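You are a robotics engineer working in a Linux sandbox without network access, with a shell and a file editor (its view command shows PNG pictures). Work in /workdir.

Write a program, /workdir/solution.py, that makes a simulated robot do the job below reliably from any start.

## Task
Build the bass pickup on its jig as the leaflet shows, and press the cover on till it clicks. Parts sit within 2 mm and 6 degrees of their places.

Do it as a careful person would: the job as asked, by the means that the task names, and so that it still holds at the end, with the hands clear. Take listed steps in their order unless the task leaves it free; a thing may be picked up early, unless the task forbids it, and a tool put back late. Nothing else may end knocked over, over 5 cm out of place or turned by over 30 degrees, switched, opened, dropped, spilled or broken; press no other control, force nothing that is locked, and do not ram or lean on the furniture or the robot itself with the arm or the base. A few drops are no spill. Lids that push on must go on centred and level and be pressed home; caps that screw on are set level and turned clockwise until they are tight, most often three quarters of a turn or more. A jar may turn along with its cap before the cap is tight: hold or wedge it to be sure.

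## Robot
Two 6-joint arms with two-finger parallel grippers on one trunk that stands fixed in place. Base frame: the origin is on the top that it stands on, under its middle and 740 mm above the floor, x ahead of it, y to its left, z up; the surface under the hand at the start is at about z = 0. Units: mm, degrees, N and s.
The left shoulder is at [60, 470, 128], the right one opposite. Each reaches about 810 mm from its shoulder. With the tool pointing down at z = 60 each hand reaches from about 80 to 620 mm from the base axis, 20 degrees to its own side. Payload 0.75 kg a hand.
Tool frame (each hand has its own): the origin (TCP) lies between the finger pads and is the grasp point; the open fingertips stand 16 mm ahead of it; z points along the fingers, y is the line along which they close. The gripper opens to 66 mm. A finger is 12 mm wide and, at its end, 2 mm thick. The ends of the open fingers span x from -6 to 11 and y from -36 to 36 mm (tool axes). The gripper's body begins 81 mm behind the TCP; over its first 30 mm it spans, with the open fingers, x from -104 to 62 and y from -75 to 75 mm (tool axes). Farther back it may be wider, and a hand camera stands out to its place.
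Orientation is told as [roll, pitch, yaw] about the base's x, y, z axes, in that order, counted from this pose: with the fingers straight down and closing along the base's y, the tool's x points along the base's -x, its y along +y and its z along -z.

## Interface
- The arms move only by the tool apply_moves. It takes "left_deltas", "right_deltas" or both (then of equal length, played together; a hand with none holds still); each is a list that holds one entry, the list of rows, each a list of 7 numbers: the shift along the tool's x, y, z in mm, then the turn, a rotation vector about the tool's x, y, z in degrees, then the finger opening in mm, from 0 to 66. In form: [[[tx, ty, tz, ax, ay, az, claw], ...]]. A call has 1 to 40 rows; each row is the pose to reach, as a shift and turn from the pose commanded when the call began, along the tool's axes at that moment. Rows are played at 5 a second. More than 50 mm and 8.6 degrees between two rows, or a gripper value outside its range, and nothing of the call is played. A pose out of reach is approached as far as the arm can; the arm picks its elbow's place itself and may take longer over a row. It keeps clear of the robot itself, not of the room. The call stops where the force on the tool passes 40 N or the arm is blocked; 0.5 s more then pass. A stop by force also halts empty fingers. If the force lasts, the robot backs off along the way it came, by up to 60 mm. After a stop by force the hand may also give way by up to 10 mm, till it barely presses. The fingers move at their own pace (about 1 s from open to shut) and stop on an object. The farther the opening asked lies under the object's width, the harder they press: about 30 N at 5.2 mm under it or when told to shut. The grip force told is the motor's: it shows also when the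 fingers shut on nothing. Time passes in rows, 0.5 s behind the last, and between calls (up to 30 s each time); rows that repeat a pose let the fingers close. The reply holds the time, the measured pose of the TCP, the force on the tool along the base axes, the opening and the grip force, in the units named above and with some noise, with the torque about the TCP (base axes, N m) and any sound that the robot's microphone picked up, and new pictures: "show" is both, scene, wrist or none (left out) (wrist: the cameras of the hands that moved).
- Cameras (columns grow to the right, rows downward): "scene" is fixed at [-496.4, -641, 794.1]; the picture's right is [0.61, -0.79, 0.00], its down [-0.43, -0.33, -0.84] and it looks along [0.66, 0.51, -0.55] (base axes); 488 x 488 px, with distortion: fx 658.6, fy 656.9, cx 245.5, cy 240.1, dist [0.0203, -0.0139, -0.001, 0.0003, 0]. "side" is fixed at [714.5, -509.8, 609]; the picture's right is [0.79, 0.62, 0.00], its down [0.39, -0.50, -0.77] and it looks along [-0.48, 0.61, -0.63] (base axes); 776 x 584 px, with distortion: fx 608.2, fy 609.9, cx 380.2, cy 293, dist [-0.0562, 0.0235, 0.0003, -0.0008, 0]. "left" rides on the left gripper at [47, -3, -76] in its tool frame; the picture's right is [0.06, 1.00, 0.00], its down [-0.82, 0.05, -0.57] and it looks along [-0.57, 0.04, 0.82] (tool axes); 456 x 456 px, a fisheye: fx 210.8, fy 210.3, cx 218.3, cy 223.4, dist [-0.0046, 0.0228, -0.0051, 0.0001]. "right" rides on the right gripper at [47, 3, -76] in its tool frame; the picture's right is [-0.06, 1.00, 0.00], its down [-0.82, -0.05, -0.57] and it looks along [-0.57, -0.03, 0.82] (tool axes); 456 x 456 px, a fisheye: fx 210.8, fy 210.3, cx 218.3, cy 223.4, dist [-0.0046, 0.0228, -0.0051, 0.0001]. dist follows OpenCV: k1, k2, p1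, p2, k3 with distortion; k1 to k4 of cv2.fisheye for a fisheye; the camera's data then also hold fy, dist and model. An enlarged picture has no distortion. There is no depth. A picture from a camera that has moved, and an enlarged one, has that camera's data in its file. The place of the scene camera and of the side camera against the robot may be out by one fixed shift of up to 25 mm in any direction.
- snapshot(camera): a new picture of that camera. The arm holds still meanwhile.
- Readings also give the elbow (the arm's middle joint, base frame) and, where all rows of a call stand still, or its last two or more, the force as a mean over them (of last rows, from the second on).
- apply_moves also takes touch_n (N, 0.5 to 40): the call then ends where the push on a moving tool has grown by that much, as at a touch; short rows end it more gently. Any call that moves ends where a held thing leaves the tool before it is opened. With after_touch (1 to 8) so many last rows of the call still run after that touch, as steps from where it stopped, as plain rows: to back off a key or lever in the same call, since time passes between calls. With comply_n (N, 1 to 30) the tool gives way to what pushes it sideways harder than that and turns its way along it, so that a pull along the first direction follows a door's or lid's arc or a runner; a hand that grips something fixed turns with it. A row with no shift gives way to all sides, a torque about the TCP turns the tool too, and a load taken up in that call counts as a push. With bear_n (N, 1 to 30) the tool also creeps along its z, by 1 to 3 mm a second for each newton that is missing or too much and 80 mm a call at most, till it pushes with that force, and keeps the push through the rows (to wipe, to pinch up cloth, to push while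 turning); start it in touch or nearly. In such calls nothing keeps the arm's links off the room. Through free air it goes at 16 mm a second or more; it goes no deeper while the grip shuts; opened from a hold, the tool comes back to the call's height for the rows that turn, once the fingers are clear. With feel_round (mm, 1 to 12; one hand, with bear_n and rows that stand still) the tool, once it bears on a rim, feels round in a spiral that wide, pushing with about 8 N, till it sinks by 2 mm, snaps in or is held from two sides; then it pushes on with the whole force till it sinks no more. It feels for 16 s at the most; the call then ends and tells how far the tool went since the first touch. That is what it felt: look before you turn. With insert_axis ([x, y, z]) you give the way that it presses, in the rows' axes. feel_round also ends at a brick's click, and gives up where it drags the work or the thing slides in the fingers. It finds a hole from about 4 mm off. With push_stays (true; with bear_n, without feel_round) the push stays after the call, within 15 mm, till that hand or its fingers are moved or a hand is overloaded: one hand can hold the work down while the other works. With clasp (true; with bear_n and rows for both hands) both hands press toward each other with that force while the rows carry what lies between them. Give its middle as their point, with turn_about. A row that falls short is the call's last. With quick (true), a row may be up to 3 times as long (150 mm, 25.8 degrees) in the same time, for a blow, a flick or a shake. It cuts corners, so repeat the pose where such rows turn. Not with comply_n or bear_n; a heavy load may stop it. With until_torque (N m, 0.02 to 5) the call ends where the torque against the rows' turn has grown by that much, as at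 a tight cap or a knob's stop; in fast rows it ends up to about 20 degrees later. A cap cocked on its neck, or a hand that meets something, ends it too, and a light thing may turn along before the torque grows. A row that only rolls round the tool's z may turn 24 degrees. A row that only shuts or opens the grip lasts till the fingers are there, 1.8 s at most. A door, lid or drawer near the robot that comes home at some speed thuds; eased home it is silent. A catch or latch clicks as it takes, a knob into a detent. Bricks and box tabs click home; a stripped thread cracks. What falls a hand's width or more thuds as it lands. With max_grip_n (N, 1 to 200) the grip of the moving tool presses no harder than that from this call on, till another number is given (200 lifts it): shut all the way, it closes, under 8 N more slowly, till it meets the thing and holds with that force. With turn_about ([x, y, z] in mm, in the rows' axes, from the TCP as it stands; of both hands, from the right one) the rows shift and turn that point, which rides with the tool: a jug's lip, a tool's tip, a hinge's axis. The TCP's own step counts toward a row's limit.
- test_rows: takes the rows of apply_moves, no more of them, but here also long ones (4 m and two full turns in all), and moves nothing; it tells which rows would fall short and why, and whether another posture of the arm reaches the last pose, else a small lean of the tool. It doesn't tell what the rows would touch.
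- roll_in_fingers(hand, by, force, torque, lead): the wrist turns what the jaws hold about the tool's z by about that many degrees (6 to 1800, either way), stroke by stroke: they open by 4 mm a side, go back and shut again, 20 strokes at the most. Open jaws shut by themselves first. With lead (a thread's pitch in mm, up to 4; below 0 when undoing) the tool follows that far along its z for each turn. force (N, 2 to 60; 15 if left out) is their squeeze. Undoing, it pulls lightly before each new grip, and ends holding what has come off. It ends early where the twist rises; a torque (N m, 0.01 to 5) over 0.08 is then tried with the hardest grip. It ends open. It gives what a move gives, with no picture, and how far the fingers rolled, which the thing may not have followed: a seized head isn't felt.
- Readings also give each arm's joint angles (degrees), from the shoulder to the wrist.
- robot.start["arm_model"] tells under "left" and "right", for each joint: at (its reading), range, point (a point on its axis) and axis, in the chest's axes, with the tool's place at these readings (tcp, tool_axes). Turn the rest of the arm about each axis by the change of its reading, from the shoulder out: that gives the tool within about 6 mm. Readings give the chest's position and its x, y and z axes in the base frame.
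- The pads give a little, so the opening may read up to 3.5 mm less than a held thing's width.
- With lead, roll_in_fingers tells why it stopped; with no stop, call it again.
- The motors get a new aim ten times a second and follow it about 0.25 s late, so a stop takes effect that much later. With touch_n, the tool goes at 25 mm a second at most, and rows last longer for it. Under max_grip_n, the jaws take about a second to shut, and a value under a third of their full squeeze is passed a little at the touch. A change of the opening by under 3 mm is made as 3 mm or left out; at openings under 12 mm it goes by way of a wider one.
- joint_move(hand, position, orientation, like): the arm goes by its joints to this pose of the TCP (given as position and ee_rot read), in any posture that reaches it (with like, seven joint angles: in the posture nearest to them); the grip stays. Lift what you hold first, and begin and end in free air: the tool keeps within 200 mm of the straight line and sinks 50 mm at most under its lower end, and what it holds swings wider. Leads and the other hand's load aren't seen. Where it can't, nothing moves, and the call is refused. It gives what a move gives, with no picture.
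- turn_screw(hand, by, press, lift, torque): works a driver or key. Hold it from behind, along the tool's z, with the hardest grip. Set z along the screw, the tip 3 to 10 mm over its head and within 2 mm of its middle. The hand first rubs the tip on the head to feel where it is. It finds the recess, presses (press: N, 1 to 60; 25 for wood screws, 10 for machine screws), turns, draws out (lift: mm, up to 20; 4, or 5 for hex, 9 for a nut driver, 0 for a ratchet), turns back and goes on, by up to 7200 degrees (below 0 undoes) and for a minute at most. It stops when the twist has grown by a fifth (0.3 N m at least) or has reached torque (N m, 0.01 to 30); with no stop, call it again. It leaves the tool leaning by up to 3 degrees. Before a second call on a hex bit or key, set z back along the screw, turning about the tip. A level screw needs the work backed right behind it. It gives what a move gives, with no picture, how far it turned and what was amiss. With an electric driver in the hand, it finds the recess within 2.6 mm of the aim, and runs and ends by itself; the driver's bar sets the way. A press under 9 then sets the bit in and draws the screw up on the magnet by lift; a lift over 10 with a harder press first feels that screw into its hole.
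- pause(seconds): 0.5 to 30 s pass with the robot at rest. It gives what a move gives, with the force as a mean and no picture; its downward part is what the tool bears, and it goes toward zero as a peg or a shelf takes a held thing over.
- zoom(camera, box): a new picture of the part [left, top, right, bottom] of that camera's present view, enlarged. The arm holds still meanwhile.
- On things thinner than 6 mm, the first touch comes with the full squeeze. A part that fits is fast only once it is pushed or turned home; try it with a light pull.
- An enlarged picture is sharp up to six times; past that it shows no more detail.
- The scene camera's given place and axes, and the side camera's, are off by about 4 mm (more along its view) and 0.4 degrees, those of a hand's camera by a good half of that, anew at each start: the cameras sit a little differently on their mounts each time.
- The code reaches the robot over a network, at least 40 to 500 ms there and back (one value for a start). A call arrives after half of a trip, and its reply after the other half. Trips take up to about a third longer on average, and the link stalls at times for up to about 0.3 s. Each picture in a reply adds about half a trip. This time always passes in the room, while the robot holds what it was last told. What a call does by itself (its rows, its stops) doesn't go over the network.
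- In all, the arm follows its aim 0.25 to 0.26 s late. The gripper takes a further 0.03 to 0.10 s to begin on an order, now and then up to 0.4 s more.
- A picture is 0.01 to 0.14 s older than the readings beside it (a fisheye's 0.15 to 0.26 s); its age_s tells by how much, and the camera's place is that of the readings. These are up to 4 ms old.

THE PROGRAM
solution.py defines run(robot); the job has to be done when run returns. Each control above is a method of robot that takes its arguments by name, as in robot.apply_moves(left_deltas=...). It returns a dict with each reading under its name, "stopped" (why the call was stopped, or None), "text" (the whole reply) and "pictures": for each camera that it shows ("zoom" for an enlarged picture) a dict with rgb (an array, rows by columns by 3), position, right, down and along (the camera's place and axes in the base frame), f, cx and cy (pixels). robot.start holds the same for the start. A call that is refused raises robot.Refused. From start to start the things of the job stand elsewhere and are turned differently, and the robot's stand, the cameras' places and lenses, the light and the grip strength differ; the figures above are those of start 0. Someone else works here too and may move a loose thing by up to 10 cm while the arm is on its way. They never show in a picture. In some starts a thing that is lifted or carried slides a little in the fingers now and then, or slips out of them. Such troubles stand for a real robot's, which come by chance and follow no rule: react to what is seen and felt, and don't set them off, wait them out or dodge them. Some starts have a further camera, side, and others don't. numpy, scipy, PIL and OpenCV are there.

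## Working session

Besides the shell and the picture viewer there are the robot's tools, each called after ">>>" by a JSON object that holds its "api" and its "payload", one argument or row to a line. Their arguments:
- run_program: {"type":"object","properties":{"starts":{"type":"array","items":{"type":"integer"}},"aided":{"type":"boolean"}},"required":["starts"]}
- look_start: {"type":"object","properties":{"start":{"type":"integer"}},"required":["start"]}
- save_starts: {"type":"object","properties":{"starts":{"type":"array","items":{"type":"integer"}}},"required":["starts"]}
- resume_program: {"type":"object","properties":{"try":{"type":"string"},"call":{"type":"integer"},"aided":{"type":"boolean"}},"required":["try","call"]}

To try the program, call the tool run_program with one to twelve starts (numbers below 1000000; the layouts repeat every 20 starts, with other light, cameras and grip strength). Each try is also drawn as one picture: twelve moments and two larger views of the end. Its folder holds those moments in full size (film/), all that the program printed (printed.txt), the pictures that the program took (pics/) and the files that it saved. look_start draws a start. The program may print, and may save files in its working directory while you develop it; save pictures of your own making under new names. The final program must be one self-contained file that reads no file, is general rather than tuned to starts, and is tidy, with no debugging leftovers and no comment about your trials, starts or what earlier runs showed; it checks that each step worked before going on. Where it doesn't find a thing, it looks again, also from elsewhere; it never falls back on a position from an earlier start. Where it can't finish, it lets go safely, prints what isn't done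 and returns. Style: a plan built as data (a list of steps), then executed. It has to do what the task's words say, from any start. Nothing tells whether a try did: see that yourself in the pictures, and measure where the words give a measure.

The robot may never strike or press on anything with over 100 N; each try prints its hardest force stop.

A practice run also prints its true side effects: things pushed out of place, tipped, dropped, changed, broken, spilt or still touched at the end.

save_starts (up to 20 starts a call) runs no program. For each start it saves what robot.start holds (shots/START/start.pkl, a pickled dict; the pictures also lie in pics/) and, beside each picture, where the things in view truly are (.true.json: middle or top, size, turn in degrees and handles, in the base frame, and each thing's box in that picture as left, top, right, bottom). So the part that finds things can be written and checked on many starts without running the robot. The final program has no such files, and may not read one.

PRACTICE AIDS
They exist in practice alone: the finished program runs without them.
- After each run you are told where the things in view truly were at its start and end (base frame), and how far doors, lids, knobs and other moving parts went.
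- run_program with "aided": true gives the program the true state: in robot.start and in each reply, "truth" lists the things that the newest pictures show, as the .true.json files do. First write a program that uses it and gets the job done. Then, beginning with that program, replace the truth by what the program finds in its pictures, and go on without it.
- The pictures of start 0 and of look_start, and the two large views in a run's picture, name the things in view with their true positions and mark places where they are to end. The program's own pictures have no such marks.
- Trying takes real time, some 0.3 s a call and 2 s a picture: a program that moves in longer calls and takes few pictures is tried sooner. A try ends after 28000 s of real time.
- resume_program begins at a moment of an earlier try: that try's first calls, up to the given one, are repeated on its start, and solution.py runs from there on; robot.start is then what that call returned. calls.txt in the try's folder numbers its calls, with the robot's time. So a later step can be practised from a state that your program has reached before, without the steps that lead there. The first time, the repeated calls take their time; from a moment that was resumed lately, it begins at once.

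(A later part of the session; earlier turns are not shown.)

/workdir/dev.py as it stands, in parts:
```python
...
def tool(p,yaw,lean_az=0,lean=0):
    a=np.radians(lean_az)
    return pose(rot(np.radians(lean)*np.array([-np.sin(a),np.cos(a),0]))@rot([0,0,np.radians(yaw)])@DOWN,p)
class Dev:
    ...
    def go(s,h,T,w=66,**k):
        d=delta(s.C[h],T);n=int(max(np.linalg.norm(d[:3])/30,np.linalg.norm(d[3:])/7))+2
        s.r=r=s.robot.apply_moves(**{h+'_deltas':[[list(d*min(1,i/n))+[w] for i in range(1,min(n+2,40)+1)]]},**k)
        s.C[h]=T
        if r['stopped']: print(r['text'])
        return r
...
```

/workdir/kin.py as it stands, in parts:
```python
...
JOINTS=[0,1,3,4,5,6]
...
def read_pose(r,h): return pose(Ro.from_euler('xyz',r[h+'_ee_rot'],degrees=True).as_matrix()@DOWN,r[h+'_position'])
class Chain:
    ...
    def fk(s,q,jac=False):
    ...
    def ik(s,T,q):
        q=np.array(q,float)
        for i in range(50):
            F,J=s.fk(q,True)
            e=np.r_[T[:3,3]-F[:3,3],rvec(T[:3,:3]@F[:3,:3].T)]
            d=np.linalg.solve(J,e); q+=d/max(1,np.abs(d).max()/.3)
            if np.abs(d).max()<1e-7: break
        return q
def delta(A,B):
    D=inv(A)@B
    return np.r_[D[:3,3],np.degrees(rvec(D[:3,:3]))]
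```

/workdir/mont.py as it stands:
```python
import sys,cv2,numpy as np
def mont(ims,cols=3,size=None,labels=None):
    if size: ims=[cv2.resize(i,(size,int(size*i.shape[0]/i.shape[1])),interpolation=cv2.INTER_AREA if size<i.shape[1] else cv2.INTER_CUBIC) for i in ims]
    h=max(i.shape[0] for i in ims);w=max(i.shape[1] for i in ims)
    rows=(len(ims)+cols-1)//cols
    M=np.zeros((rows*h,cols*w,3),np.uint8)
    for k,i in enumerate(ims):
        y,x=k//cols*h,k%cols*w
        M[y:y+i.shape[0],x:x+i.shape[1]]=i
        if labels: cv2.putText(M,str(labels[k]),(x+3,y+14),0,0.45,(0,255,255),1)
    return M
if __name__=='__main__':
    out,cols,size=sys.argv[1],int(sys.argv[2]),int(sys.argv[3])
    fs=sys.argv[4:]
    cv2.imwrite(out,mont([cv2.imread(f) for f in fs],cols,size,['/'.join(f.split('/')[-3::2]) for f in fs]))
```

View /workdir/v/re1.png

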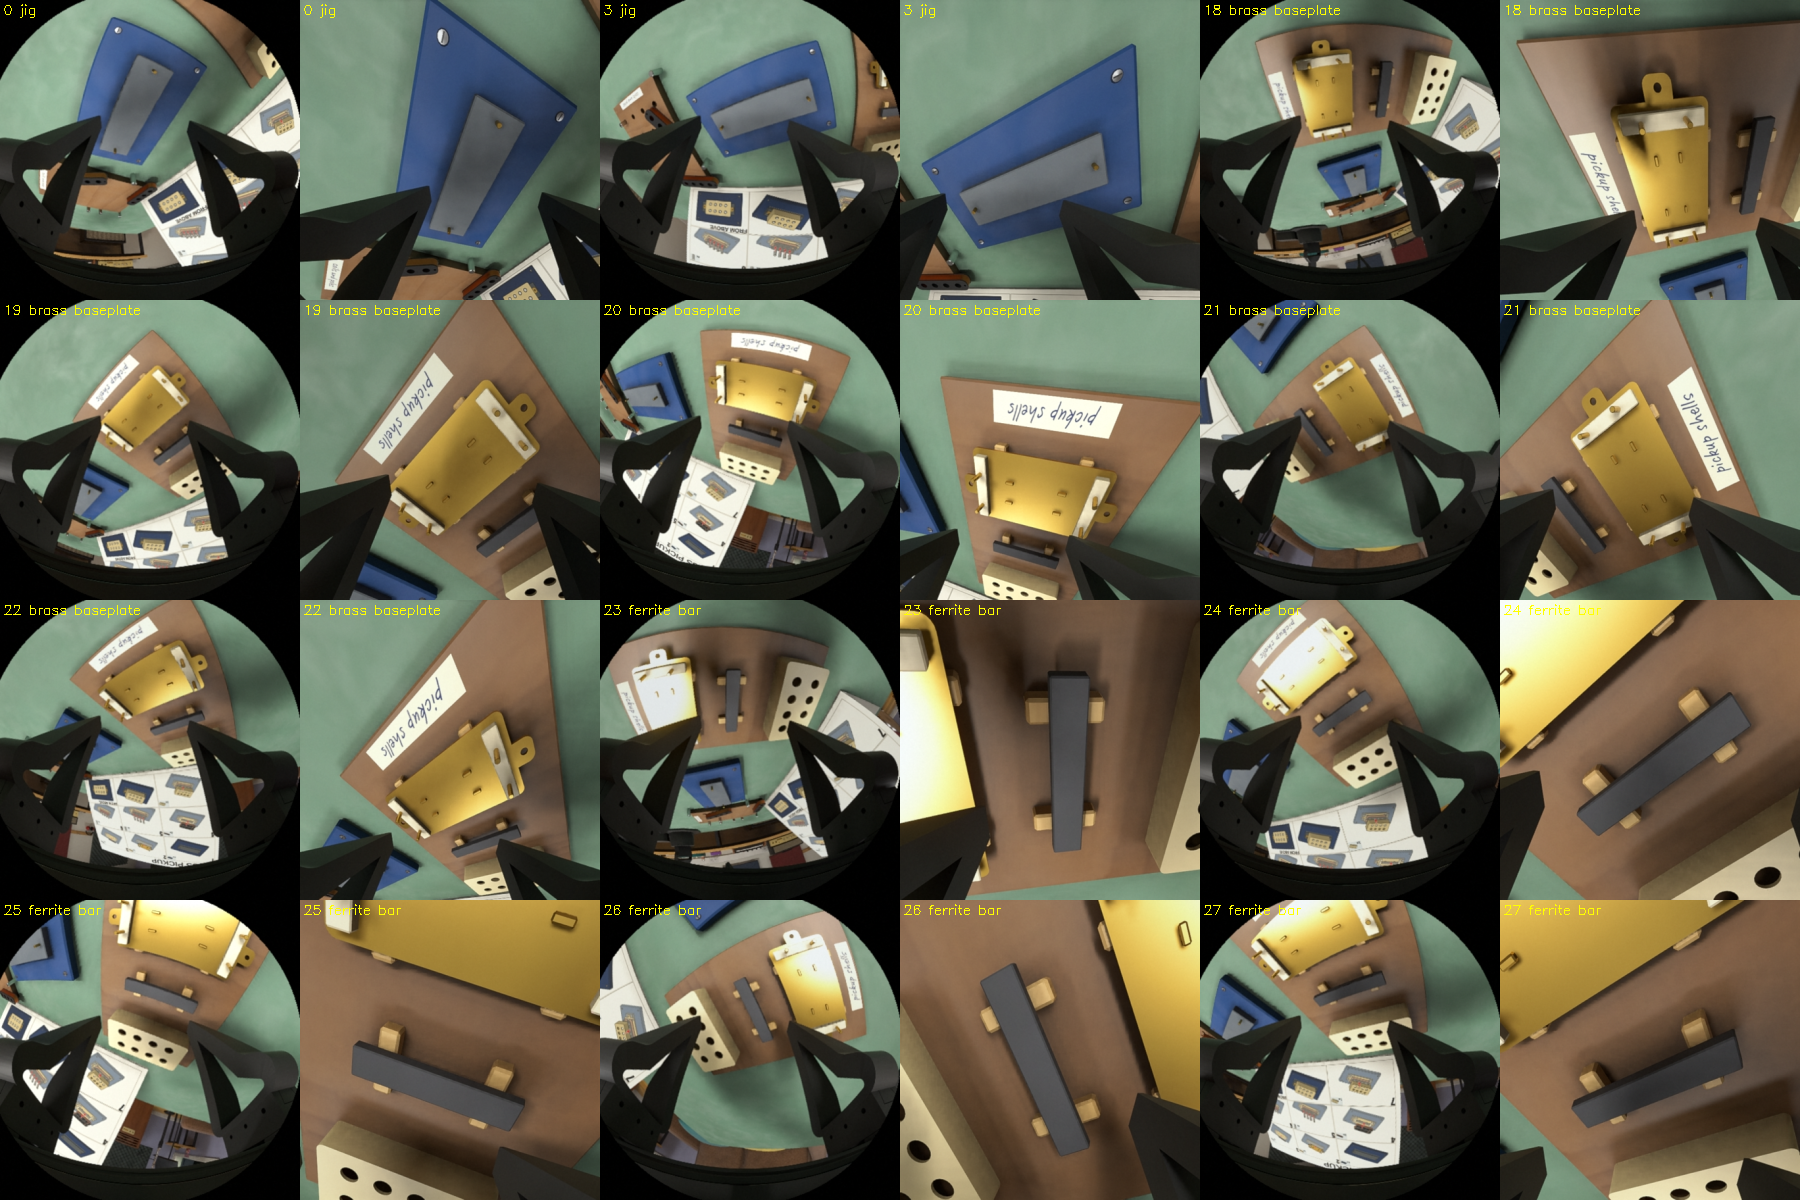

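```bash
cd /workdir && python - <<'E'
import pickle,cv2,numpy as np
from mont import mont
ims=[];lb=[]
for run in('008_start1','009_start0'):
  st,log=pickle.load(open(f'runs/{run}/log.pkl','rb'))
  print([(k,l['h'],l['tag']) for k,l in enumerate(log) if l['tag']!='jig'])
  for k,l in enumerate(log):
    if (run=='008_start1' and k in(51,53,56,58)) or (run!='008_start1' and k<8):
        ims+= [l['raw']['rgb'][...,::-1],l['zoom']['rgb'][...,::-1]];lb+=[f"{k} {l['tag']}"]*2
cv2.imwrite('v/re2.png',mont(ims[:24],6,300,lb))
E
```

```text
[(18, 'left', 'brass baseplate'), (19, 'left', 'brass baseplate'), (20, 'left', 'brass baseplate'), (21, 'left', 'brass baseplate'), (22, 'left', 'brass baseplate'), (23, 'left', 'ferrite bar'), (24, 'left', 'ferrite bar'), (25, 'left', 'ferrite bar'), (26, 'left', 'ferrite bar'), (27, 'left', 'ferrite bar'), (28, 'left', 'pickup cover'), (29, 'left', 'pickup cover'), (30, 'left', 'pickup cover'), (31, 'left', 'pickup cover'), (32, 'left', 'pickup cover'), (51, 'right', 'copper coil'), (52, 'right', 'copper coil'), (53, 'right', 'copper coil'), (54, 'right', 'copper coil'), (55, 'right', 'copper coil'), (56, 'right', 'steel pole'), (57, 'right', 'steel pole'), (58, 'right', 'steel pole'), (59, 'right', 'steel pole'), (60, 'right', 'steel pole')]
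[(0, 'side', 'grip'), (1, 'side', 'grip'), (2, 'left', 'own'), (3, 'side', 'grip'), (4, 'side', 'grip'), (5, 'left', 'own'), (6, 'side', 'grip'), (7, 'side', 'grip'), (8, 'left', 'own'), (9, 'side', 'grip'), (10, 'side', 'grip'), (11, 'left', 'own'), (12, 'left', 'pickup jig'), (13, 'left', 'pickup jig'), (14, 'left', 'brass baseplate'), (15, 'left', 'brass baseplate'), (16, 'left', 'ferrite bar'), (17, 'left', 'pickup cover'), (18, 'right', 'copper coil'), (19, 'right', 'copper coil'), (20, 'right', 'steel pole'), (21, 'right', 'steel pole')]
```

View /workdir/v/re2.png

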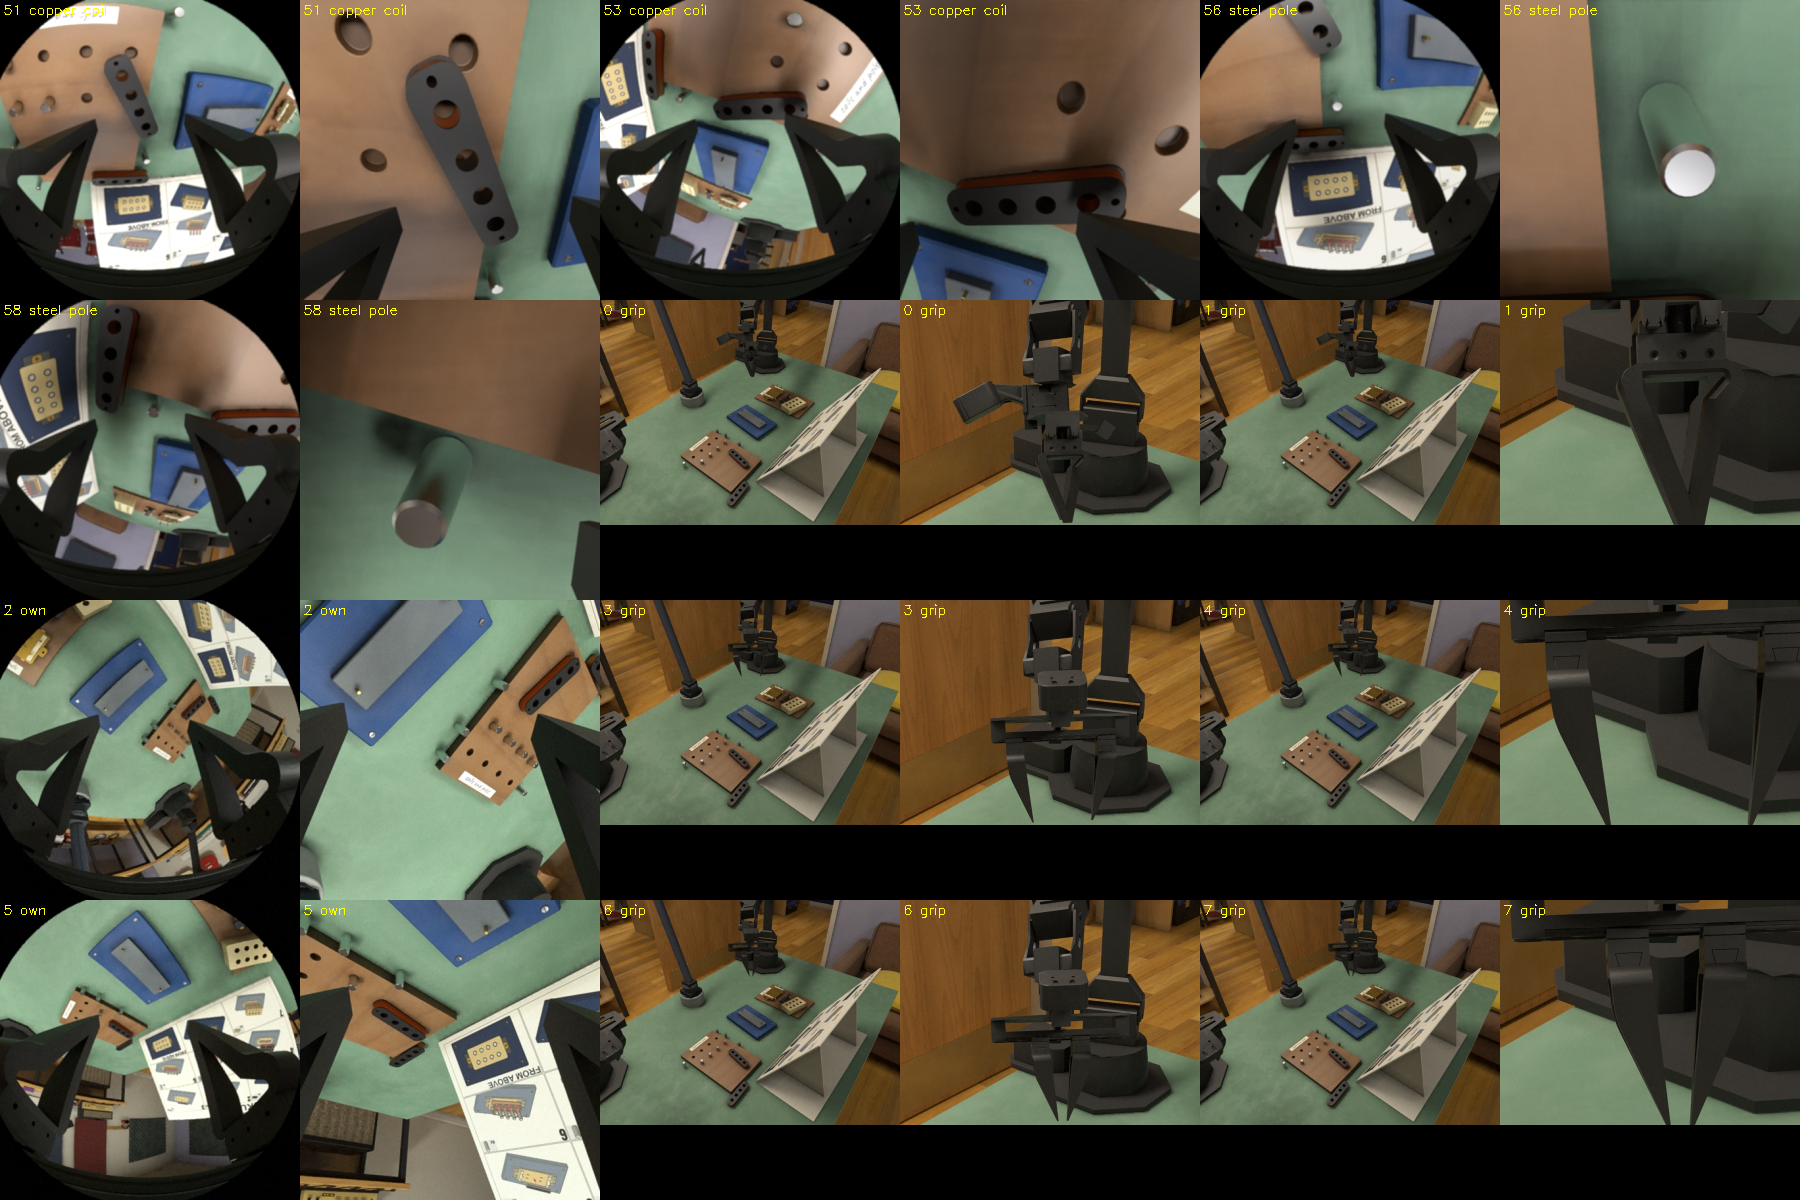

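```bash
cd /workdir && python - <<'E'
import pickle,numpy as np
from kin import *
d=pickle.load(open('shots/0/start.pkl','rb'))
for h in('left','right'):
    c=Chain(d,h);print(np.degrees(c.range).round(),c.pt.round(1),c.ax.round(2))
print({k:v for k,v in d['pictures']['left'].items() if k!='rgb'})
print(d.keys())
E
cat > solution.py <<'E'
import numpy as np, sys, pickle, time
sys.path.insert(0,'/workdir')
from dev import *
np.set_printoptions(precision=2,suppress=True,linewidth=200)
def run(robot):
    d=Dev(robot);h='right';ch=d.ch[h];log=[]
    d.go('left',tool([280,330,200],0))
    T=tool([300,40,70],90,-115,25);d.go(h,T)
    S=dict(qc=ch.ik(T,np.radians(np.array(d.r[h+'_joint angles'])[JOINTS])))
    def rec(tag,r):
        S['T']=read_pose(r,h);S['q']=ch.ik(S['T'],S['qc'])
        log.append((tag,S['qc'],S['q'],{a:b for a,b in r.items() if a not in('pictures','truth','text')},time.time()))
    def play(qs,tag):
        C=ch.fk(S['qc'])
        r=robot.apply_moves(**{h+'_deltas':[[list(delta(C,ch.fk(x)))+[66] for x in qs]]})
        S['qc']=qs[-1];rec(tag,r)
    def line(a,b,n): return [a+(b-a)*i/n for i in range(1,n+1)]
    def wait(t,tag): rec(tag,robot.pause(seconds=t))
    q0=S['qc'];w=np.radians([1.5,1.5,-1.5,1.5,1.5,1.5]);E=[]
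    for s in(1,-1,1,-1):
        play(line(S['qc'],q0+s*w,5)+[q0+s*w],'wig');E.append(S['qc']-S['q'])
    c=np.mean(E[2:],0);hw=abs(E[2]-E[3])/2;print('c',np.degrees(c),'hw',np.degrees(hw))
    play([S['q']+c]*2,'centre')
    for i in range(3): wait(5,'hold')
    for i in range(6):
        s=1 if i%2==0 else -1
        b=S['q']+c;e=b+s*np.eye(6)[1]*(hw[1]+np.radians(.8))
        play(line(b,e,6)+[e,e-s*np.eye(6)[1]*hw[1]],'sh')
    for k in(1,-1):
      for f in(.4,.7):
        play([S['q']+c+k*f*hw]*2,'off%g'%(k*f))
        for i in range(4): wait(3,'creep')
    rng=np.random.default_rng(0)
    for j in(4,3,0,2):
        for a in(.05,.1,.2,.3):
          for s in(1,-1):
            b=S['q']+c;u=np.eye(6)[j]*s;e=b+u*(hw[j]+np.radians(a))
            play([b]+line(b,e,2)+[e,e,e-u*hw[j]],'step%d %g'%(j,a*s))
    pickle.dump((c,hw,{k:v for k,v in robot.start.items() if k!='pictures'},log),open('log.pkl','wb'))
E
```

```text
[[-175.  175.]
 [-104.   70.]
 [   2.  178.]
 [-175.  175.]
 [-105.  126.]
 [-175.  175.]] [[ 59.9 470.1  80. ]
 [ 59.9 470.1 128. ]
 [190.6 278.1 327.1]
 [298.3 119.6 384.2]
 [352.2  40.3 412.8]
 [350.7  42.4 308.1]] [[ 0.    0.   -1.  ]
 [ 0.83  0.56  0.  ]
 [ 0.83  0.56  0.  ]
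 [-0.54  0.79 -0.29]
 [ 0.83  0.56 -0.  ]
 [ 0.01 -0.02  1.  ]]
[[-175.  175.]
 [-104.   70.]
 [   2.  178.]
 [-175.  175.]
 [-105.  126.]
 [-175.  175.]] [[  59.7 -469.9   80. ]
 [  59.7 -469.9  128. ]
 [  94.2 -430.   429.3]
 [ 222.2 -281.9  470.2]
 [ 286.4 -208.   490.7]
 [ 285.  -209.5  385.9]] [[ 0.    0.    1.  ]
 [-0.76  0.65  0.  ]
 [-0.76  0.65  0.  ]
 [ 0.64  0.74  0.2 ]
 [-0.76  0.65  0.  ]
 [-0.01 -0.01 -1.  ]]
{'position': array([303.1,  41.4, 289.7]), 'right': array([-0.0513,  0.9985,  0.0196]), 'down': array([0.8247, 0.0313, 0.5647]), 'along': array([ 0.5632,  0.0452, -0.8251]), 'f': 210.8, 'cx': 218.3, 'cy': 223.4, 'fy': 210.3, 'dist': array([-0.0046,  0.0228, -0.0051,  0.0001]), 'model': 'fisheye', 'age_s': 0.224}
dict_keys(['stopped', 'text', 't', 'left_position', 'left_ee_rot', 'left_force', 'left_torque', 'left_gripper_width', 'left_grasp_force', 'left_joint angles', 'left_elbow', 'right_position', 'right_ee_rot', 'right_force', 'right_torque', 'right_gripper_width', 'right_grasp_force', 'right_joint angles', 'right_elbow', 'chest position', 'chest axes', 'pictures', 'arm_model'])
```

>>> {"api": "run_program", "payload": {
  "starts": [1,5],
  "aided": true
}}

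```text
start 1: the program ran to its end; ended at 162 s after 68 calls; force stops 0; side effects: none; picture: runs/011_start1/film.png
truly, at the start (base frame, mm): pickup jig middle [302.0, 42.0, 17.0], turned -82.0 degrees; brass baseplate middle [267.0, 238.0, 26.0], turned -89.0 degrees; ferrite bar middle [327.0, 239.0, 19.0], turned -89.0 degrees; copper coil middle [292.0, -104.0, 21.0], turned 29.0 degrees; copper coil middle [417.0, -111.0, 21.0], turned 85.0 degrees; steel pole middle [379.0, -77.0, 12.0], turned 17.0 degrees; steel pole middle [438.0, -255.0, 12.0], turned 14.0 degrees; steel pole middle [209.0, -82.0, 12.0], turned -80.0 degrees; steel pole middle [250.0, -219.0, 18.0], turned -90.0 degrees; steel pole middle [377.0, -249.0, 12.0], turned 120.0 degrees; steel pole middle [343.0, -250.0, 12.0], turned -50.0 degrees; steel pole middle [292.0, -183.0, 18.0], turned -90.0 degrees; steel pole middle [292.0, -219.0, 18.0], turned -90.0 degrees; pickup cover middle [395.0, 239.0, 19.0], turned -89.0 degrees; shell board middle [322.0, 239.0, 8.0], turned -89.0 degrees; pole block middle [320.0, -165.0, 7.0], turned -90.0 degrees
truly, at the end (base frame, mm): pickup jig middle [302.0, 42.0, 17.0], turned -82.0 degrees; brass baseplate middle [267.0, 238.0, 26.0], turned -89.0 degrees; ferrite bar middle [327.0, 239.0, 19.0], turned -89.0 degrees; copper coil middle [292.0, -104.0, 21.0], turned 29.0 degrees; copper coil middle [417.0, -111.0, 21.0], turned 85.0 degrees; steel pole middle [379.0, -77.0, 12.0], turned 17.0 degrees; steel pole middle [438.0, -255.0, 12.0], turned 14.0 degrees; steel pole middle [209.0, -82.0, 12.0], turned -80.0 degrees; steel pole middle [250.0, -219.0, 18.0], turned -90.0 degrees; steel pole middle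 [377.0, -249.0, 12.0], turned 120.0 degrees; steel pole middle [343.0, -250.0, 12.0], turned -50.0 degrees; steel pole middle [292.0, -183.0, 18.0], turned -90.0 degrees; steel pole middle [292.0, -219.0, 18.0], turned -90.0 degrees; pickup cover middle [395.0, 239.0, 19.0], turned -89.0 degrees; pole block middle [320.0, -165.0, 7.0], turned -90.0 degrees; shell board middle [322.0, 239.0, 8.0], turned -89.0 degrees
c [ 0.1  -0.87  0.05  0.38 -0.34  0.1 ] hw [0.29 0.74 0.34 0.05 0.03 0.07]

start 5: the program ran to its end; ended at 168 s after 68 calls; force stops 0; side effects: none; picture: runs/011_start5/film.png
truly, at the start (base frame, mm): pickup jig middle [249.0, 26.0, 17.0], turned -64.0 degrees; brass baseplate middle [266.0, 223.0, 26.0], turned -81.0 degrees; ferrite bar middle [326.0, 233.0, 19.0], turned -81.0 degrees; copper coil middle [369.0, -264.0, 11.0], turned -175.0 degrees; copper coil middle [403.0, -165.0, 21.0], turned -90.0 degrees; steel pole middle [250.0, -111.0, 18.0], turned -90.0 degrees; steel pole middle [202.0, -200.0, 12.0], turned -9.0 degrees; steel pole middle [245.0, -252.0, 12.0], turned 96.0 degrees; steel pole middle [441.0, -222.0, 12.0], turned -78.0 degrees; steel pole middle [292.0, -111.0, 18.0], turned -90.0 degrees; steel pole middle [292.0, -147.0, 18.0], turned -90.0 degrees; steel pole middle [365.0, -64.0, 5.0], turned 3.0 degrees; steel pole middle [292.0, -219.0, 18.0], turned -90.0 degrees; pickup cover middle [394.0, 216.0, 19.0], turned 76.0 degrees; pole block middle [320.0, -165.0, 7.0], turned -90.0 degrees; shell board middle [321.0, 232.0, 8.0], turned -81.0 degrees
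truly, at the end (base frame, mm): pickup jig middle [249.0, 26.0, 17.0], turned -64.0 degrees; brass baseplate middle [266.0, 223.0, 26.0], turned -81.0 degrees; ferrite bar middle [326.0, 233.0, 19.0], turned -81.0 degrees; copper coil middle [369.0, -264.0, 11.0], turned -175.0 degrees; copper coil middle [403.0, -165.0, 21.0], turned -90.0 degrees; steel pole middle [250.0, -111.0, 18.0], turned -90.0 degrees; steel pole middle [202.0, -200.0, 12.0], turned -9.0 degrees; steel pole middle [245.0, -252.0, 12.0], turned 96.0 degrees; steel pole middle [441.0, -222.0, 12.0], turned -78.0 degrees; steel pole middle [292.0, -111.0, 18.0], turned -90.0 degrees; steel pole middle [292.0, -147.0, 18.0], turned -90.0 degrees; steel pole middle [365.0, -64.0, 5.0], turned 3.0 degrees; steel pole middle [292.0, -219.0, 18.0], turned -90.0 degrees; pickup cover middle [394.0, 216.0, 19.0], turned 76.0 degrees; shell board middle [321.0, 232.0, 8.0], turned -81.0 degrees; pole block middle [320.0, -165.0, 7.0], turned -90.0 degrees
c [ 0.01 -0.89 -0.1   1.03 -0.34 -0.53] hw [0.34 0.7  0.39 0.16 0.01 0.3 ]
```

```bash
cd /workdir && cat > an5.py <<'E'
import pickle,sys,numpy as np
from kin import *
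np.set_printoptions(precision=2,suppress=True,linewidth=200,sign=' ',floatmode='fixed')
c,hw,st,log=pickle.load(open(sys.argv[1]+'/log.pkl','rb'));ch=Chain(st,'right')
qp=log[0][2];tp=log[0][4];Pp=ch.fk(qp)[:3,3]
for tag,qc,q,r,t in log:
    P=ch.fk(q)[:3,3];u=P[:2]-[60,-470];u/=np.linalg.norm(u);d=P-Pp
    print('%-11s'%tag,'e',np.degrees(qc-q),'dq',np.degrees(q-qp),'rtz',np.array([d[:2]@u,d[1]*u[0]-d[0]*u[1],d[2]]),'%.1f'%(t-tp));qp=q;tp=t;Pp=P
E
python an5.py runs/011_start1; python an5.py runs/011_start5 | head -36
```

```text
wig         e [ 0.13  0.03 -0.28  1.14 -0.58 -0.34] dq [ 0.00  0.00  0.00  0.00  0.00  0.00] rtz [ 0.00  0.00  0.00] 0.0
wig         e [-0.17 -1.38  0.41  0.30 -0.41 -0.44] dq [-2.70 -1.59  2.31 -2.15 -3.16 -2.89] rtz [  0.94 -31.61   5.60] 0.9
wig         e [ 0.39 -0.13 -0.29  0.43 -0.30  0.17] dq [ 2.44  1.75 -2.30  2.87  2.89  2.38] rtz [ 1.48 30.82 -6.80] 0.9
wig         e [-0.19 -1.61  0.40  0.33 -0.37  0.03] dq [-2.42 -1.51  2.31 -2.90 -2.93 -2.85] rtz [  0.03 -30.72   4.50] 1.1
centre      e [ 0.06 -0.89  0.12  0.54  0.01 -0.04] dq [ 0.04  0.02 -0.07 -0.16 -0.34  0.14] rtz [ 1.43  0.05  0.80] 0.5
hold        e [ 0.04 -0.84 -0.03  0.56  0.11 -0.06] dq [ 0.02 -0.05  0.15 -0.01 -0.10  0.03] rtz [-0.40  0.13 -0.30] 2.5
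hold        e [ 0.05 -0.79 -0.18  0.56  0.21 -0.05] dq [-0.01 -0.05  0.15  0.00 -0.10 -0.01] rtz [-0.40 -0.09 -0.30] 2.7
hold        e [ 0.04 -0.74 -0.26  0.56  0.24 -0.07] dq [ 0.01 -0.05  0.08 -0.01 -0.03  0.02] rtz [-0.27  0.09 -0.00] 2.7
sh          e [ 0.13 -0.86 -0.03  0.66 -0.34  0.20] dq [-0.03  0.79  0.08 -0.28  0.00 -0.10] rtz [-1.33 -0.91 -8.20] 1.3
sh          e [ 0.09 -1.12  0.12  0.17 -0.25  0.09] dq [ 0.01 -0.55 -0.06  0.21 -0.08  0.01] rtz [ 1.25  0.63  5.90] 1.1
sh          e [ 0.07 -0.67  0.01  0.48 -0.57  0.08] dq [ 0.03  0.60  0.05 -0.10  0.23  0.02] rtz [-1.70  0.03 -6.50] 1.1
sh          e [ 0.07 -0.94  0.17  0.65 -0.47  0.05] dq [ 0.03 -0.73 -0.11 -0.27  0.13  0.05] rtz [ 1.08 -0.35  7.70] 1.3
sh          e [ 0.17 -0.85  0.05  0.62 -0.47  0.08] dq [-0.07  0.78  0.00 -0.24  0.14  0.02] rtz [-1.37 -1.27 -7.80] 1.1
sh          e [ 0.09 -1.04  0.05  0.83 -0.43 -0.11] dq [ 0.01 -0.63  0.00 -0.45  0.10  0.21] rtz [ 0.50 -0.98  6.10] 1.0
off0.4      e [ 0.22 -0.58  0.18  0.40 -0.31  0.13] dq [-0.00  0.01  0.01 -0.00 -0.02  0.00] rtz [ 0.00 -0.00 -0.10] 0.7
creep       e [ 0.15 -0.63  0.30  0.56 -0.77  0.05] dq [ 0.07  0.05 -0.12 -0.16  0.46  0.08] rtz [-0.90  0.21 -0.40] 1.5
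creep       e [ 0.15 -0.63  0.34  0.50 -0.72  0.07] dq [ 0.00  0.00 -0.04  0.06 -0.05 -0.02] rtz [ 0.36  0.18  0.30] 1.5
creep       e [ 0.14 -0.64  0.43  0.50 -0.81  0.06] dq [ 0.01  0.00 -0.09 -0.00  0.08  0.01] rtz [ 0.18  0.09  0.40] 1.7
creep       e [ 0.13 -0.65  0.46  0.50 -0.82  0.06] dq [ 0.01  0.02 -0.03 -0.00  0.01  0.01] rtz [ 0.09  0.05  0.00] 1.6
off0.7      e [ 0.28 -0.36  0.27  0.62 -0.55  0.06] dq [ 0.02  0.01  0.02 -0.20  0.23  0.10] rtz [-0.85 -0.32 -0.50] 0.6
creep       e [ 0.25 -0.41  0.37  0.63 -0.59  0.02] dq [ 0.03  0.06 -0.10 -0.02  0.04  0.04] rtz [ 0.31  0.27  0.00] 1.6
creep       e [ 0.22 -0.44  0.34  0.65 -0.53 -0.02] dq [ 0.03  0.03  0.03 -0.02 -0.06  0.04] rtz [-0.00  0.22 -0.40] 1.6
creep       e [ 0.21 -0.48  0.33  0.67 -0.49 -0.05] dq [ 0.02  0.03  0.01 -0.01 -0.04  0.02] rtz [ 0.04  0.13 -0.30] 1.8
creep       e [ 0.18 -0.49  0.32  0.68 -0.46 -0.09] dq [ 0.03  0.02  0.01 -0.02 -0.03  0.04] rtz [-0.00  0.22 -0.20] 1.6
off-0.4     e [ 0.01 -1.17  0.08  0.27 -0.64  0.19] dq [-0.02  0.00 -0.16  0.09  0.29 -0.12] rtz [-0.09 -0.05  0.60] 0.6
creep       e [ 0.02 -1.14  0.20  0.26 -0.65  0.28] dq [-0.02 -0.03 -0.12  0.01  0.01 -0.09] rtz [ 0.63 -0.13  1.00] 1.6
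creep       e [ 0.00 -1.10  0.31  0.33 -0.68  0.19] dq [ 0.02 -0.05 -0.11 -0.07  0.02  0.09] rtz [ 0.54  0.05  1.10] 1.5
creep       e [ 0.05 -1.05  0.33  0.24 -0.65  0.28] dq [-0.05 -0.05 -0.02  0.09 -0.02 -0.09] rtz [ 0.23 -0.22  0.60] 1.7
creep       e [ 0.02 -1.04  0.40  0.38 -0.69  0.16] dq [ 0.03 -0.01 -0.07 -0.14  0.04  0.12] rtz [ 0.27 -0.09  0.50] 1.5
off-0.7     e [-0.08 -1.46  0.01  0.59 -0.56  0.13] dq [-0.02  0.07 -0.20 -0.24  0.20 -0.08] rtz [ 0.32 -0.85  0.30] 0.6
creep       e [-0.07 -1.40  0.13  0.64 -0.61  0.08] dq [-0.00 -0.06 -0.12 -0.05  0.05  0.05] rtz [ 0.54 -0.17  1.30] 1.5
creep       e [-0.06 -1.37  0.18  0.63 -0.47  0.05] dq [-0.01 -0.03 -0.05  0.01 -0.14  0.03] rtz [ 0.72 -0.08  0.80] 1.5
creep       e [-0.12 -1.26  0.19  0.73 -0.53  0.03] dq [ 0.06 -0.11 -0.01 -0.10  0.07  0.02] rtz [-0.05  0.31  1.00] 1.7
creep       e [-0.08 -1.28  0.30  0.64 -0.54  0.11] dq [-0.04  0.02 -0.11  0.09  0.00 -0.08] rtz [ 0.54 -0.17  0.50] 1.5
step4 0.05  e [ 0.07 -0.85  0.04  0.40 -0.21 -0.06] dq [ 0.04 -0.02  0.02 -0.02 -0.08  0.16] rtz [ 0.18  0.32  0.20] 1.0
step4 -0.05 e [ 0.10 -0.84  0.09  0.38 -0.31  0.17] dq [-0.00 -0.03 -0.04 -0.00 -0.07 -0.07] rtz [ 0.45  0.01  0.60] 0.8
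step4 0.1   e [ 0.12 -0.82 -0.03  0.31 -0.11  0.14] dq [-0.02 -0.05  0.09  0.07 -0.13 -0.04] rtz [-0.00  0.00  0.10] 0.8
step4 -0.1  e [ 0.10 -0.86  0.07  0.44 -0.56  0.08] dq [ 0.00 -0.02 -0.02 -0.06  0.12  0.02] rtz [-0.27 -0.14  0.10] 0.8
step4 0.2   e [ 0.09 -0.86  0.04  0.32 -0.06  0.11] dq [ 0.01 -0.01  0.01  0.06 -0.08 -0.01] rtz [ 0.22  0.23  0.20] 1.0
step4 -0.2  e [ 0.08 -0.89  0.13  0.51 -0.77  0.04] dq [ 0.02  0.02 -0.08 -0.13  0.23  0.06] rtz [-0.36 -0.18  0.00] 0.8
step4 0.3   e [ 0.10 -0.85  0.00  0.56 -0.49  0.09] dq [ 0.00 -0.03  0.05 -0.18  0.45  0.01] rtz [-1.65 -0.51 -0.70] 0.8
step4 -0.3  e [ 0.09 -0.88  0.14  0.45 -0.80  0.07] dq [ 0.01  0.01 -0.08 -0.06  0.16  0.03] rtz [-0.09 -0.05  0.20] 0.8
step3 0.05  e [ 0.11 -0.88  0.11  0.37 -0.16  0.19] dq [-0.01  0.01 -0.06  0.06 -0.18 -0.10] rtz [ 0.85  0.10  0.50] 1.0
step3 -0.05 e [ 0.11 -0.88  0.11  0.32 -0.52  0.05] dq [-0.00  0.01 -0.06  0.01  0.18  0.05] rtz [-0.31 -0.05 -0.00] 0.8
step3 0.1   e [ 0.10 -0.86  0.06  0.48 -0.35  0.10] dq [ 0.00 -0.01 -0.01  0.00  0.02 -0.00] rtz [-0.00 -0.00  0.10] 0.8
step3 -0.1  e [ 0.06 -0.84  0.05  0.43 -0.32 -0.04] dq [ 0.04 -0.03  0.00 -0.15 -0.02  0.14] rtz [ 0.09  0.05  0.30] 0.8
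step3 0.2   e [ 0.12 -0.83 -0.03  0.45 -0.21  0.27] dq [-0.02 -0.04  0.08  0.13 -0.13 -0.18] rtz [ 0.04  0.13  0.10] 1.0
step3 -0.2  e [ 0.10 -0.85  0.08  0.18 -0.38  0.10] dq [ 0.00 -0.02 -0.02  0.00  0.05 -0.00] rtz [ 0.00 -0.00  0.30] 0.9
step3 0.3   e [ 0.10 -0.87  0.05  0.68 -0.34  0.10] dq [ 0.00 -0.00  0.00  0.00 -0.00 -0.00] rtz [-0.00  0.00 -0.00] 0.8
step3 -0.3  e [ 0.11 -0.84  0.05  0.78 -0.39 -0.13] dq [-0.01 -0.03  0.00 -0.70  0.05  0.23] rtz [-0.06 -1.83  0.30] 0.9
step0 0.05  e [ 0.14 -0.87  0.09  0.44 -0.38 -0.04] dq [ 0.01 -0.00 -0.04 -0.06  0.05  0.14] rtz [ 0.05 -0.09  0.20] 1.0
step0 -0.05 e [ 0.07 -0.84 -0.01  0.55 -0.40 -0.17] dq [-0.02 -0.03  0.07 -0.17  0.06  0.27] rtz [-0.48 -0.59 -0.20] 0.8
step0 0.1   e [ 0.16 -0.88  0.08  0.10 -0.30  0.42] dq [ 0.04  0.01 -0.03  0.28 -0.04 -0.32] rtz [ 0.21  1.12  0.10] 0.9
step0 -0.1  e [-0.01 -0.84  0.06  0.44 -0.60  0.01] dq [ 0.02 -0.03 -0.01 -0.06  0.27  0.09] rtz [-0.76 -0.06 -0.00] 0.8
step0 0.2   e [ 0.17 -0.86 -0.00  0.41 -0.07 -0.01] dq [ 0.13 -0.01  0.06 -0.03 -0.26  0.11] rtz [ 0.57  1.30  0.10] 1.0
step0 -0.2  e [-0.04 -0.84  0.01  0.47 -0.33 -0.09] dq [-0.06 -0.03  0.05 -0.09 -0.01  0.19] rtz [-0.17 -0.76 -0.00] 0.8
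step0 0.3   e [ 0.11 -0.88  0.08  0.43 -0.37 -0.02] dq [ 0.29  0.01 -0.03 -0.05  0.03  0.12] rtz [ 0.06  2.73  0.10] 0.9
step0 -0.3  e [ 0.18 -0.85  0.01  0.54  0.02 -0.20] dq [-0.38 -0.03  0.05 -0.15 -0.36  0.30] rtz [ 0.96 -4.01  0.50] 0.9
step2 0.05  e [ 0.13 -0.83 -0.20  0.32 -0.21  0.18] dq [-0.03 -0.04  0.30  0.06 -0.13 -0.08] rtz [-1.07 -0.11 -1.30] 0.9
step2 -0.05 e [ 0.10 -0.86  0.21  0.50 -0.37  0.09] dq [-0.00 -0.01 -0.20 -0.12  0.04  0.01] rtz [ 0.94 -0.30  1.40] 1.1
step2 0.1   e [ 0.05 -0.84 -0.26  0.48 -0.40 -0.02] dq [ 0.05 -0.03  0.41 -0.10  0.07  0.12] rtz [-2.24  0.19 -2.40] 0.9
step2 -0.1  e [ 0.09 -0.82  0.09  0.53 -0.13  0.01] dq [ 0.01 -0.05 -0.14 -0.15 -0.21  0.09] rtz [ 1.43 -0.15  1.70] 0.9
step2 0.2   e [ 0.11 -0.91  0.03  0.56 -0.55  0.09] dq [-0.01  0.04  0.22 -0.18  0.21  0.01] rtz [-1.82 -0.61 -2.10] 1.0
step2 -0.2  e [ 0.12 -0.87  0.37  0.29 -0.33  0.08] dq [-0.01 -0.00 -0.52  0.09 -0.00  0.02] rtz [ 2.64  0.14  3.30] 0.9
step2 0.3   e [ 0.07 -0.87  0.03  0.60 -0.28 -0.02] dq [ 0.03 -0.00  0.32 -0.22 -0.06  0.12] rtz [-1.43 -0.29 -1.90] 1.1
step2 -0.3  e [ 0.10 -0.84  0.55  0.55 -0.36  0.14] dq [ 0.00 -0.03 -0.79 -0.17  0.02 -0.04] rtz [ 3.99 -0.28  5.40] 0.9
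wig         e [ 0.61 -0.10 -0.75  0.69 -0.03  0.52] dq [ 0.00  0.00  0.00  0.00  0.00  0.00] rtz [ 0.00  0.00  0.00] 0.0
wig         e [-0.17 -1.83  0.57  0.32 -0.54  0.10] dq [-2.21 -1.27  1.68 -2.63 -2.48 -2.58] rtz [  1.45 -27.99   5.40] 0.9
wig         e [ 0.34 -0.19 -0.49  1.19 -0.33 -0.23] dq [ 2.48  1.36 -1.94  2.13  2.79  3.33] rtz [ 0.26 29.45 -5.10] 0.9
wig         e [-0.33 -1.60  0.29  0.87 -0.35 -0.84] dq [-2.32 -1.59  2.22 -2.68 -2.99 -2.39] rtz [  0.77 -29.11   6.00] 1.1
centre      e [-0.01 -0.92 -0.03  1.23 -0.64 -0.63] dq [ 0.02  0.03 -0.07 -0.20  0.30  0.09] rtz [-0.62 -0.32 -0.30] 0.6
hold        e [-0.08 -0.87 -0.00  1.33 -0.59 -0.79] dq [ 0.07 -0.06 -0.03 -0.11 -0.04  0.16] rtz [ 0.36  0.40  0.80] 2.5
hold        e [-0.08 -0.85  0.05  1.27 -0.57 -0.76] dq [ 0.00 -0.01 -0.06  0.06 -0.02 -0.02] rtz [ 0.36  0.18  0.50] 2.7
hold        e [-0.08 -0.82  0.11  1.20 -0.67 -0.62] dq [-0.00 -0.04 -0.06  0.07  0.09 -0.14] rtz [ 0.04  0.13  0.60] 2.8
sh          e [-0.00 -0.73 -0.01  0.77 -0.67 -0.30] dq [ 0.01  0.64 -0.09  0.26  0.33 -0.24] rtz [-1.34  0.66 -6.20] 1.4
sh          e [ 0.02 -1.29  0.12  0.64 -0.34  0.00] dq [-0.01 -0.40 -0.22  0.39 -0.00 -0.54] rtz [ 1.61  0.81  5.30] 1.2
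sh          e [-0.02 -0.94 -0.14  1.00 -0.46 -0.35] dq [ 0.03  0.85  0.04  0.03  0.12 -0.18] rtz [-1.61  0.31 -8.70] 1.2
sh          e [ 0.06 -0.97 -0.13  0.87 -0.18 -0.05] dq [-0.06 -0.72  0.03  0.15 -0.16 -0.48] rtz [ 1.21 -0.18  7.10] 1.3
sh          e [ 0.00 -0.94  0.08  0.74 -0.77 -0.14] dq [ 0.00  0.85 -0.18  0.29  0.43 -0.40] rtz [-1.48  0.71 -7.80] 1.2
sh          e [-0.01 -1.00 -0.11  0.82 -0.19 -0.47] dq [ 0.01 -0.69  0.02  0.21 -0.15 -0.07] rtz [ 1.25  0.63  6.90] 1.1
off0.4      e [ 0.13 -0.59 -0.02  0.90 -0.51 -0.44] dq [ 0.01 -0.02  0.08  0.20  0.18  0.03] rtz [-0.94  0.54 -0.50] 0.7
creep       e [ 0.12 -0.59  0.00  0.91 -0.53 -0.46] dq [ 0.02  0.00 -0.02 -0.01  0.02  0.02] rtz [ 0.04  0.13  0.10] 1.6
creep       e [ 0.10 -0.61  0.04  0.92 -0.55 -0.49] dq [ 0.02  0.02 -0.04 -0.01  0.02  0.03] rtz [ 0.13  0.18 -0.00] 1.6
creep       e [ 0.07 -0.60  0.05  0.93 -0.57 -0.52] dq [ 0.03 -0.01 -0.01 -0.02  0.02  0.04] rtz [ 0.00  0.22  0.10] 1.8
creep       e [ 0.06 -0.60  0.04  0.94 -0.56 -0.54] dq [ 0.01 -0.01  0.01 -0.01 -0.01  0.01] rtz [-0.04  0.09  0.00] 1.7
off0.7      e [ 0.28 -0.42  0.21  0.99 -0.17 -0.22] dq [-0.04  0.03 -0.04  0.15 -0.16 -0.10] rtz [ 0.67 -0.00  0.20] 0.7
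creep       e [ 0.20 -0.45  0.17  1.03 -0.24 -0.39] dq [ 0.08  0.03  0.04 -0.04  0.07  0.18] rtz [-0.45  0.67 -0.60] 1.7
creep       e [ 0.23 -0.45  0.07  0.89 -0.18 -0.26] dq [-0.03  0.00  0.11  0.15 -0.06 -0.13] rtz [-0.36  0.05 -0.60] 1.7
creep       e [ 0.19 -0.47  0.04  0.98 -0.22 -0.34] dq [ 0.04  0.01  0.03 -0.09  0.04  0.08] rtz [-0.31  0.18 -0.40] 1.8
creep       e [ 0.18 -0.44 -0.14  0.99 -0.07 -0.37] dq [ 0.02 -0.03  0.17 -0.01 -0.14  0.02] rtz [-0.40  0.14 -0.60] 1.7
off-0.4     e [-0.13 -1.20 -0.19  1.04 -0.56 -0.57] dq [ 0.00  0.02 -0.07 -0.07  0.22 -0.08] rtz [-0.36 -0.18 -0.10] 0.7
creep       e [-0.12 -1.20  0.01  0.83 -0.63 -0.54] dq [-0.01  0.00 -0.20  0.21  0.07 -0.03] rtz [ 0.81  0.40  1.10] 1.6
creep       e [-0.12 -1.17  0.03  0.89 -0.54 -0.61] dq [ 0.00 -0.03 -0.02 -0.06 -0.09  0.07] rtz [ 0.40 -0.14  0.50] 1.6
creep       e [-0.05 -1.13  0.07  0.72 -0.54 -0.35] dq [-0.07 -0.05 -0.04  0.17 -0.00 -0.26] rtz [ 0.27 -0.31  0.70] 1.8
creep       e [-0.07 -1.11  0.10  0.86 -0.55 -0.47] dq [ 0.02 -0.02 -0.03 -0.14  0.01  0.12] rtz [ 0.18 -0.13  0.40] 1.6
off-0.7     e [-0.19 -1.36 -0.35  0.83 -0.39 -0.55] dq [-0.04 -0.02 -0.02  0.08  0.04 -0.19] rtz [-0.00 -0.22  0.30] 0.7
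creep       e [-0.17 -1.30 -0.28  0.82 -0.31 -0.57] dq [-0.01 -0.06 -0.07  0.01 -0.08  0.02] rtz [ 0.72 -0.09  1.20] 1.6
creep       e [-0.15 -1.26 -0.14  0.86 -0.35 -0.60] dq [-0.03 -0.04 -0.14 -0.04  0.05  0.03] rtz [ 0.63 -0.36  1.20] 1.6
creep       e [-0.12 -1.22 -0.04  0.90 -0.36 -0.63] dq [-0.03 -0.04 -0.10 -0.04  0.00  0.02] rtz [ 0.54 -0.40  1.00] 1.8
creep       e [-0.10 -1.17 -0.01  0.82 -0.35 -0.57] dq [-0.02 -0.05 -0.03  0.08 -0.00 -0.05] rtz [ 0.22 -0.00  0.70] 1.6
step4 0.05  e [ 0.03 -0.86 -0.12  0.95 -0.44 -0.44] dq [-0.02 -0.04  0.02  0.07  0.15 -0.10] rtz [-0.54 -0.04  0.00] 1.0
step4 -0.05 e [ 0.01 -0.91 -0.00  1.03 -0.46 -0.53] dq [-0.00  0.02 -0.09  0.00  0.08 -0.00] rtz [ 0.22 -0.00  0.30] 0.8
```

```bash
cd /workdir && python - <<'E'
import pickle,cv2,numpy as np
from mont import mont
st,log=pickle.load(open('runs/009_start0/log.pkl','rb'))
ims=[]
for k in(2,5,8,11):
    l=log[k];print(l['r']['left_gripper_width'])
    ims+=[(255*(l[n]['rgb'][...,::-1]/255.)**.5).astype(np.uint8) for n in('raw','zoom')]
cv2.imwrite('v/a.png',mont(ims,4,456))
E
```

```text
65.9
65.9
9.7
0.0
```

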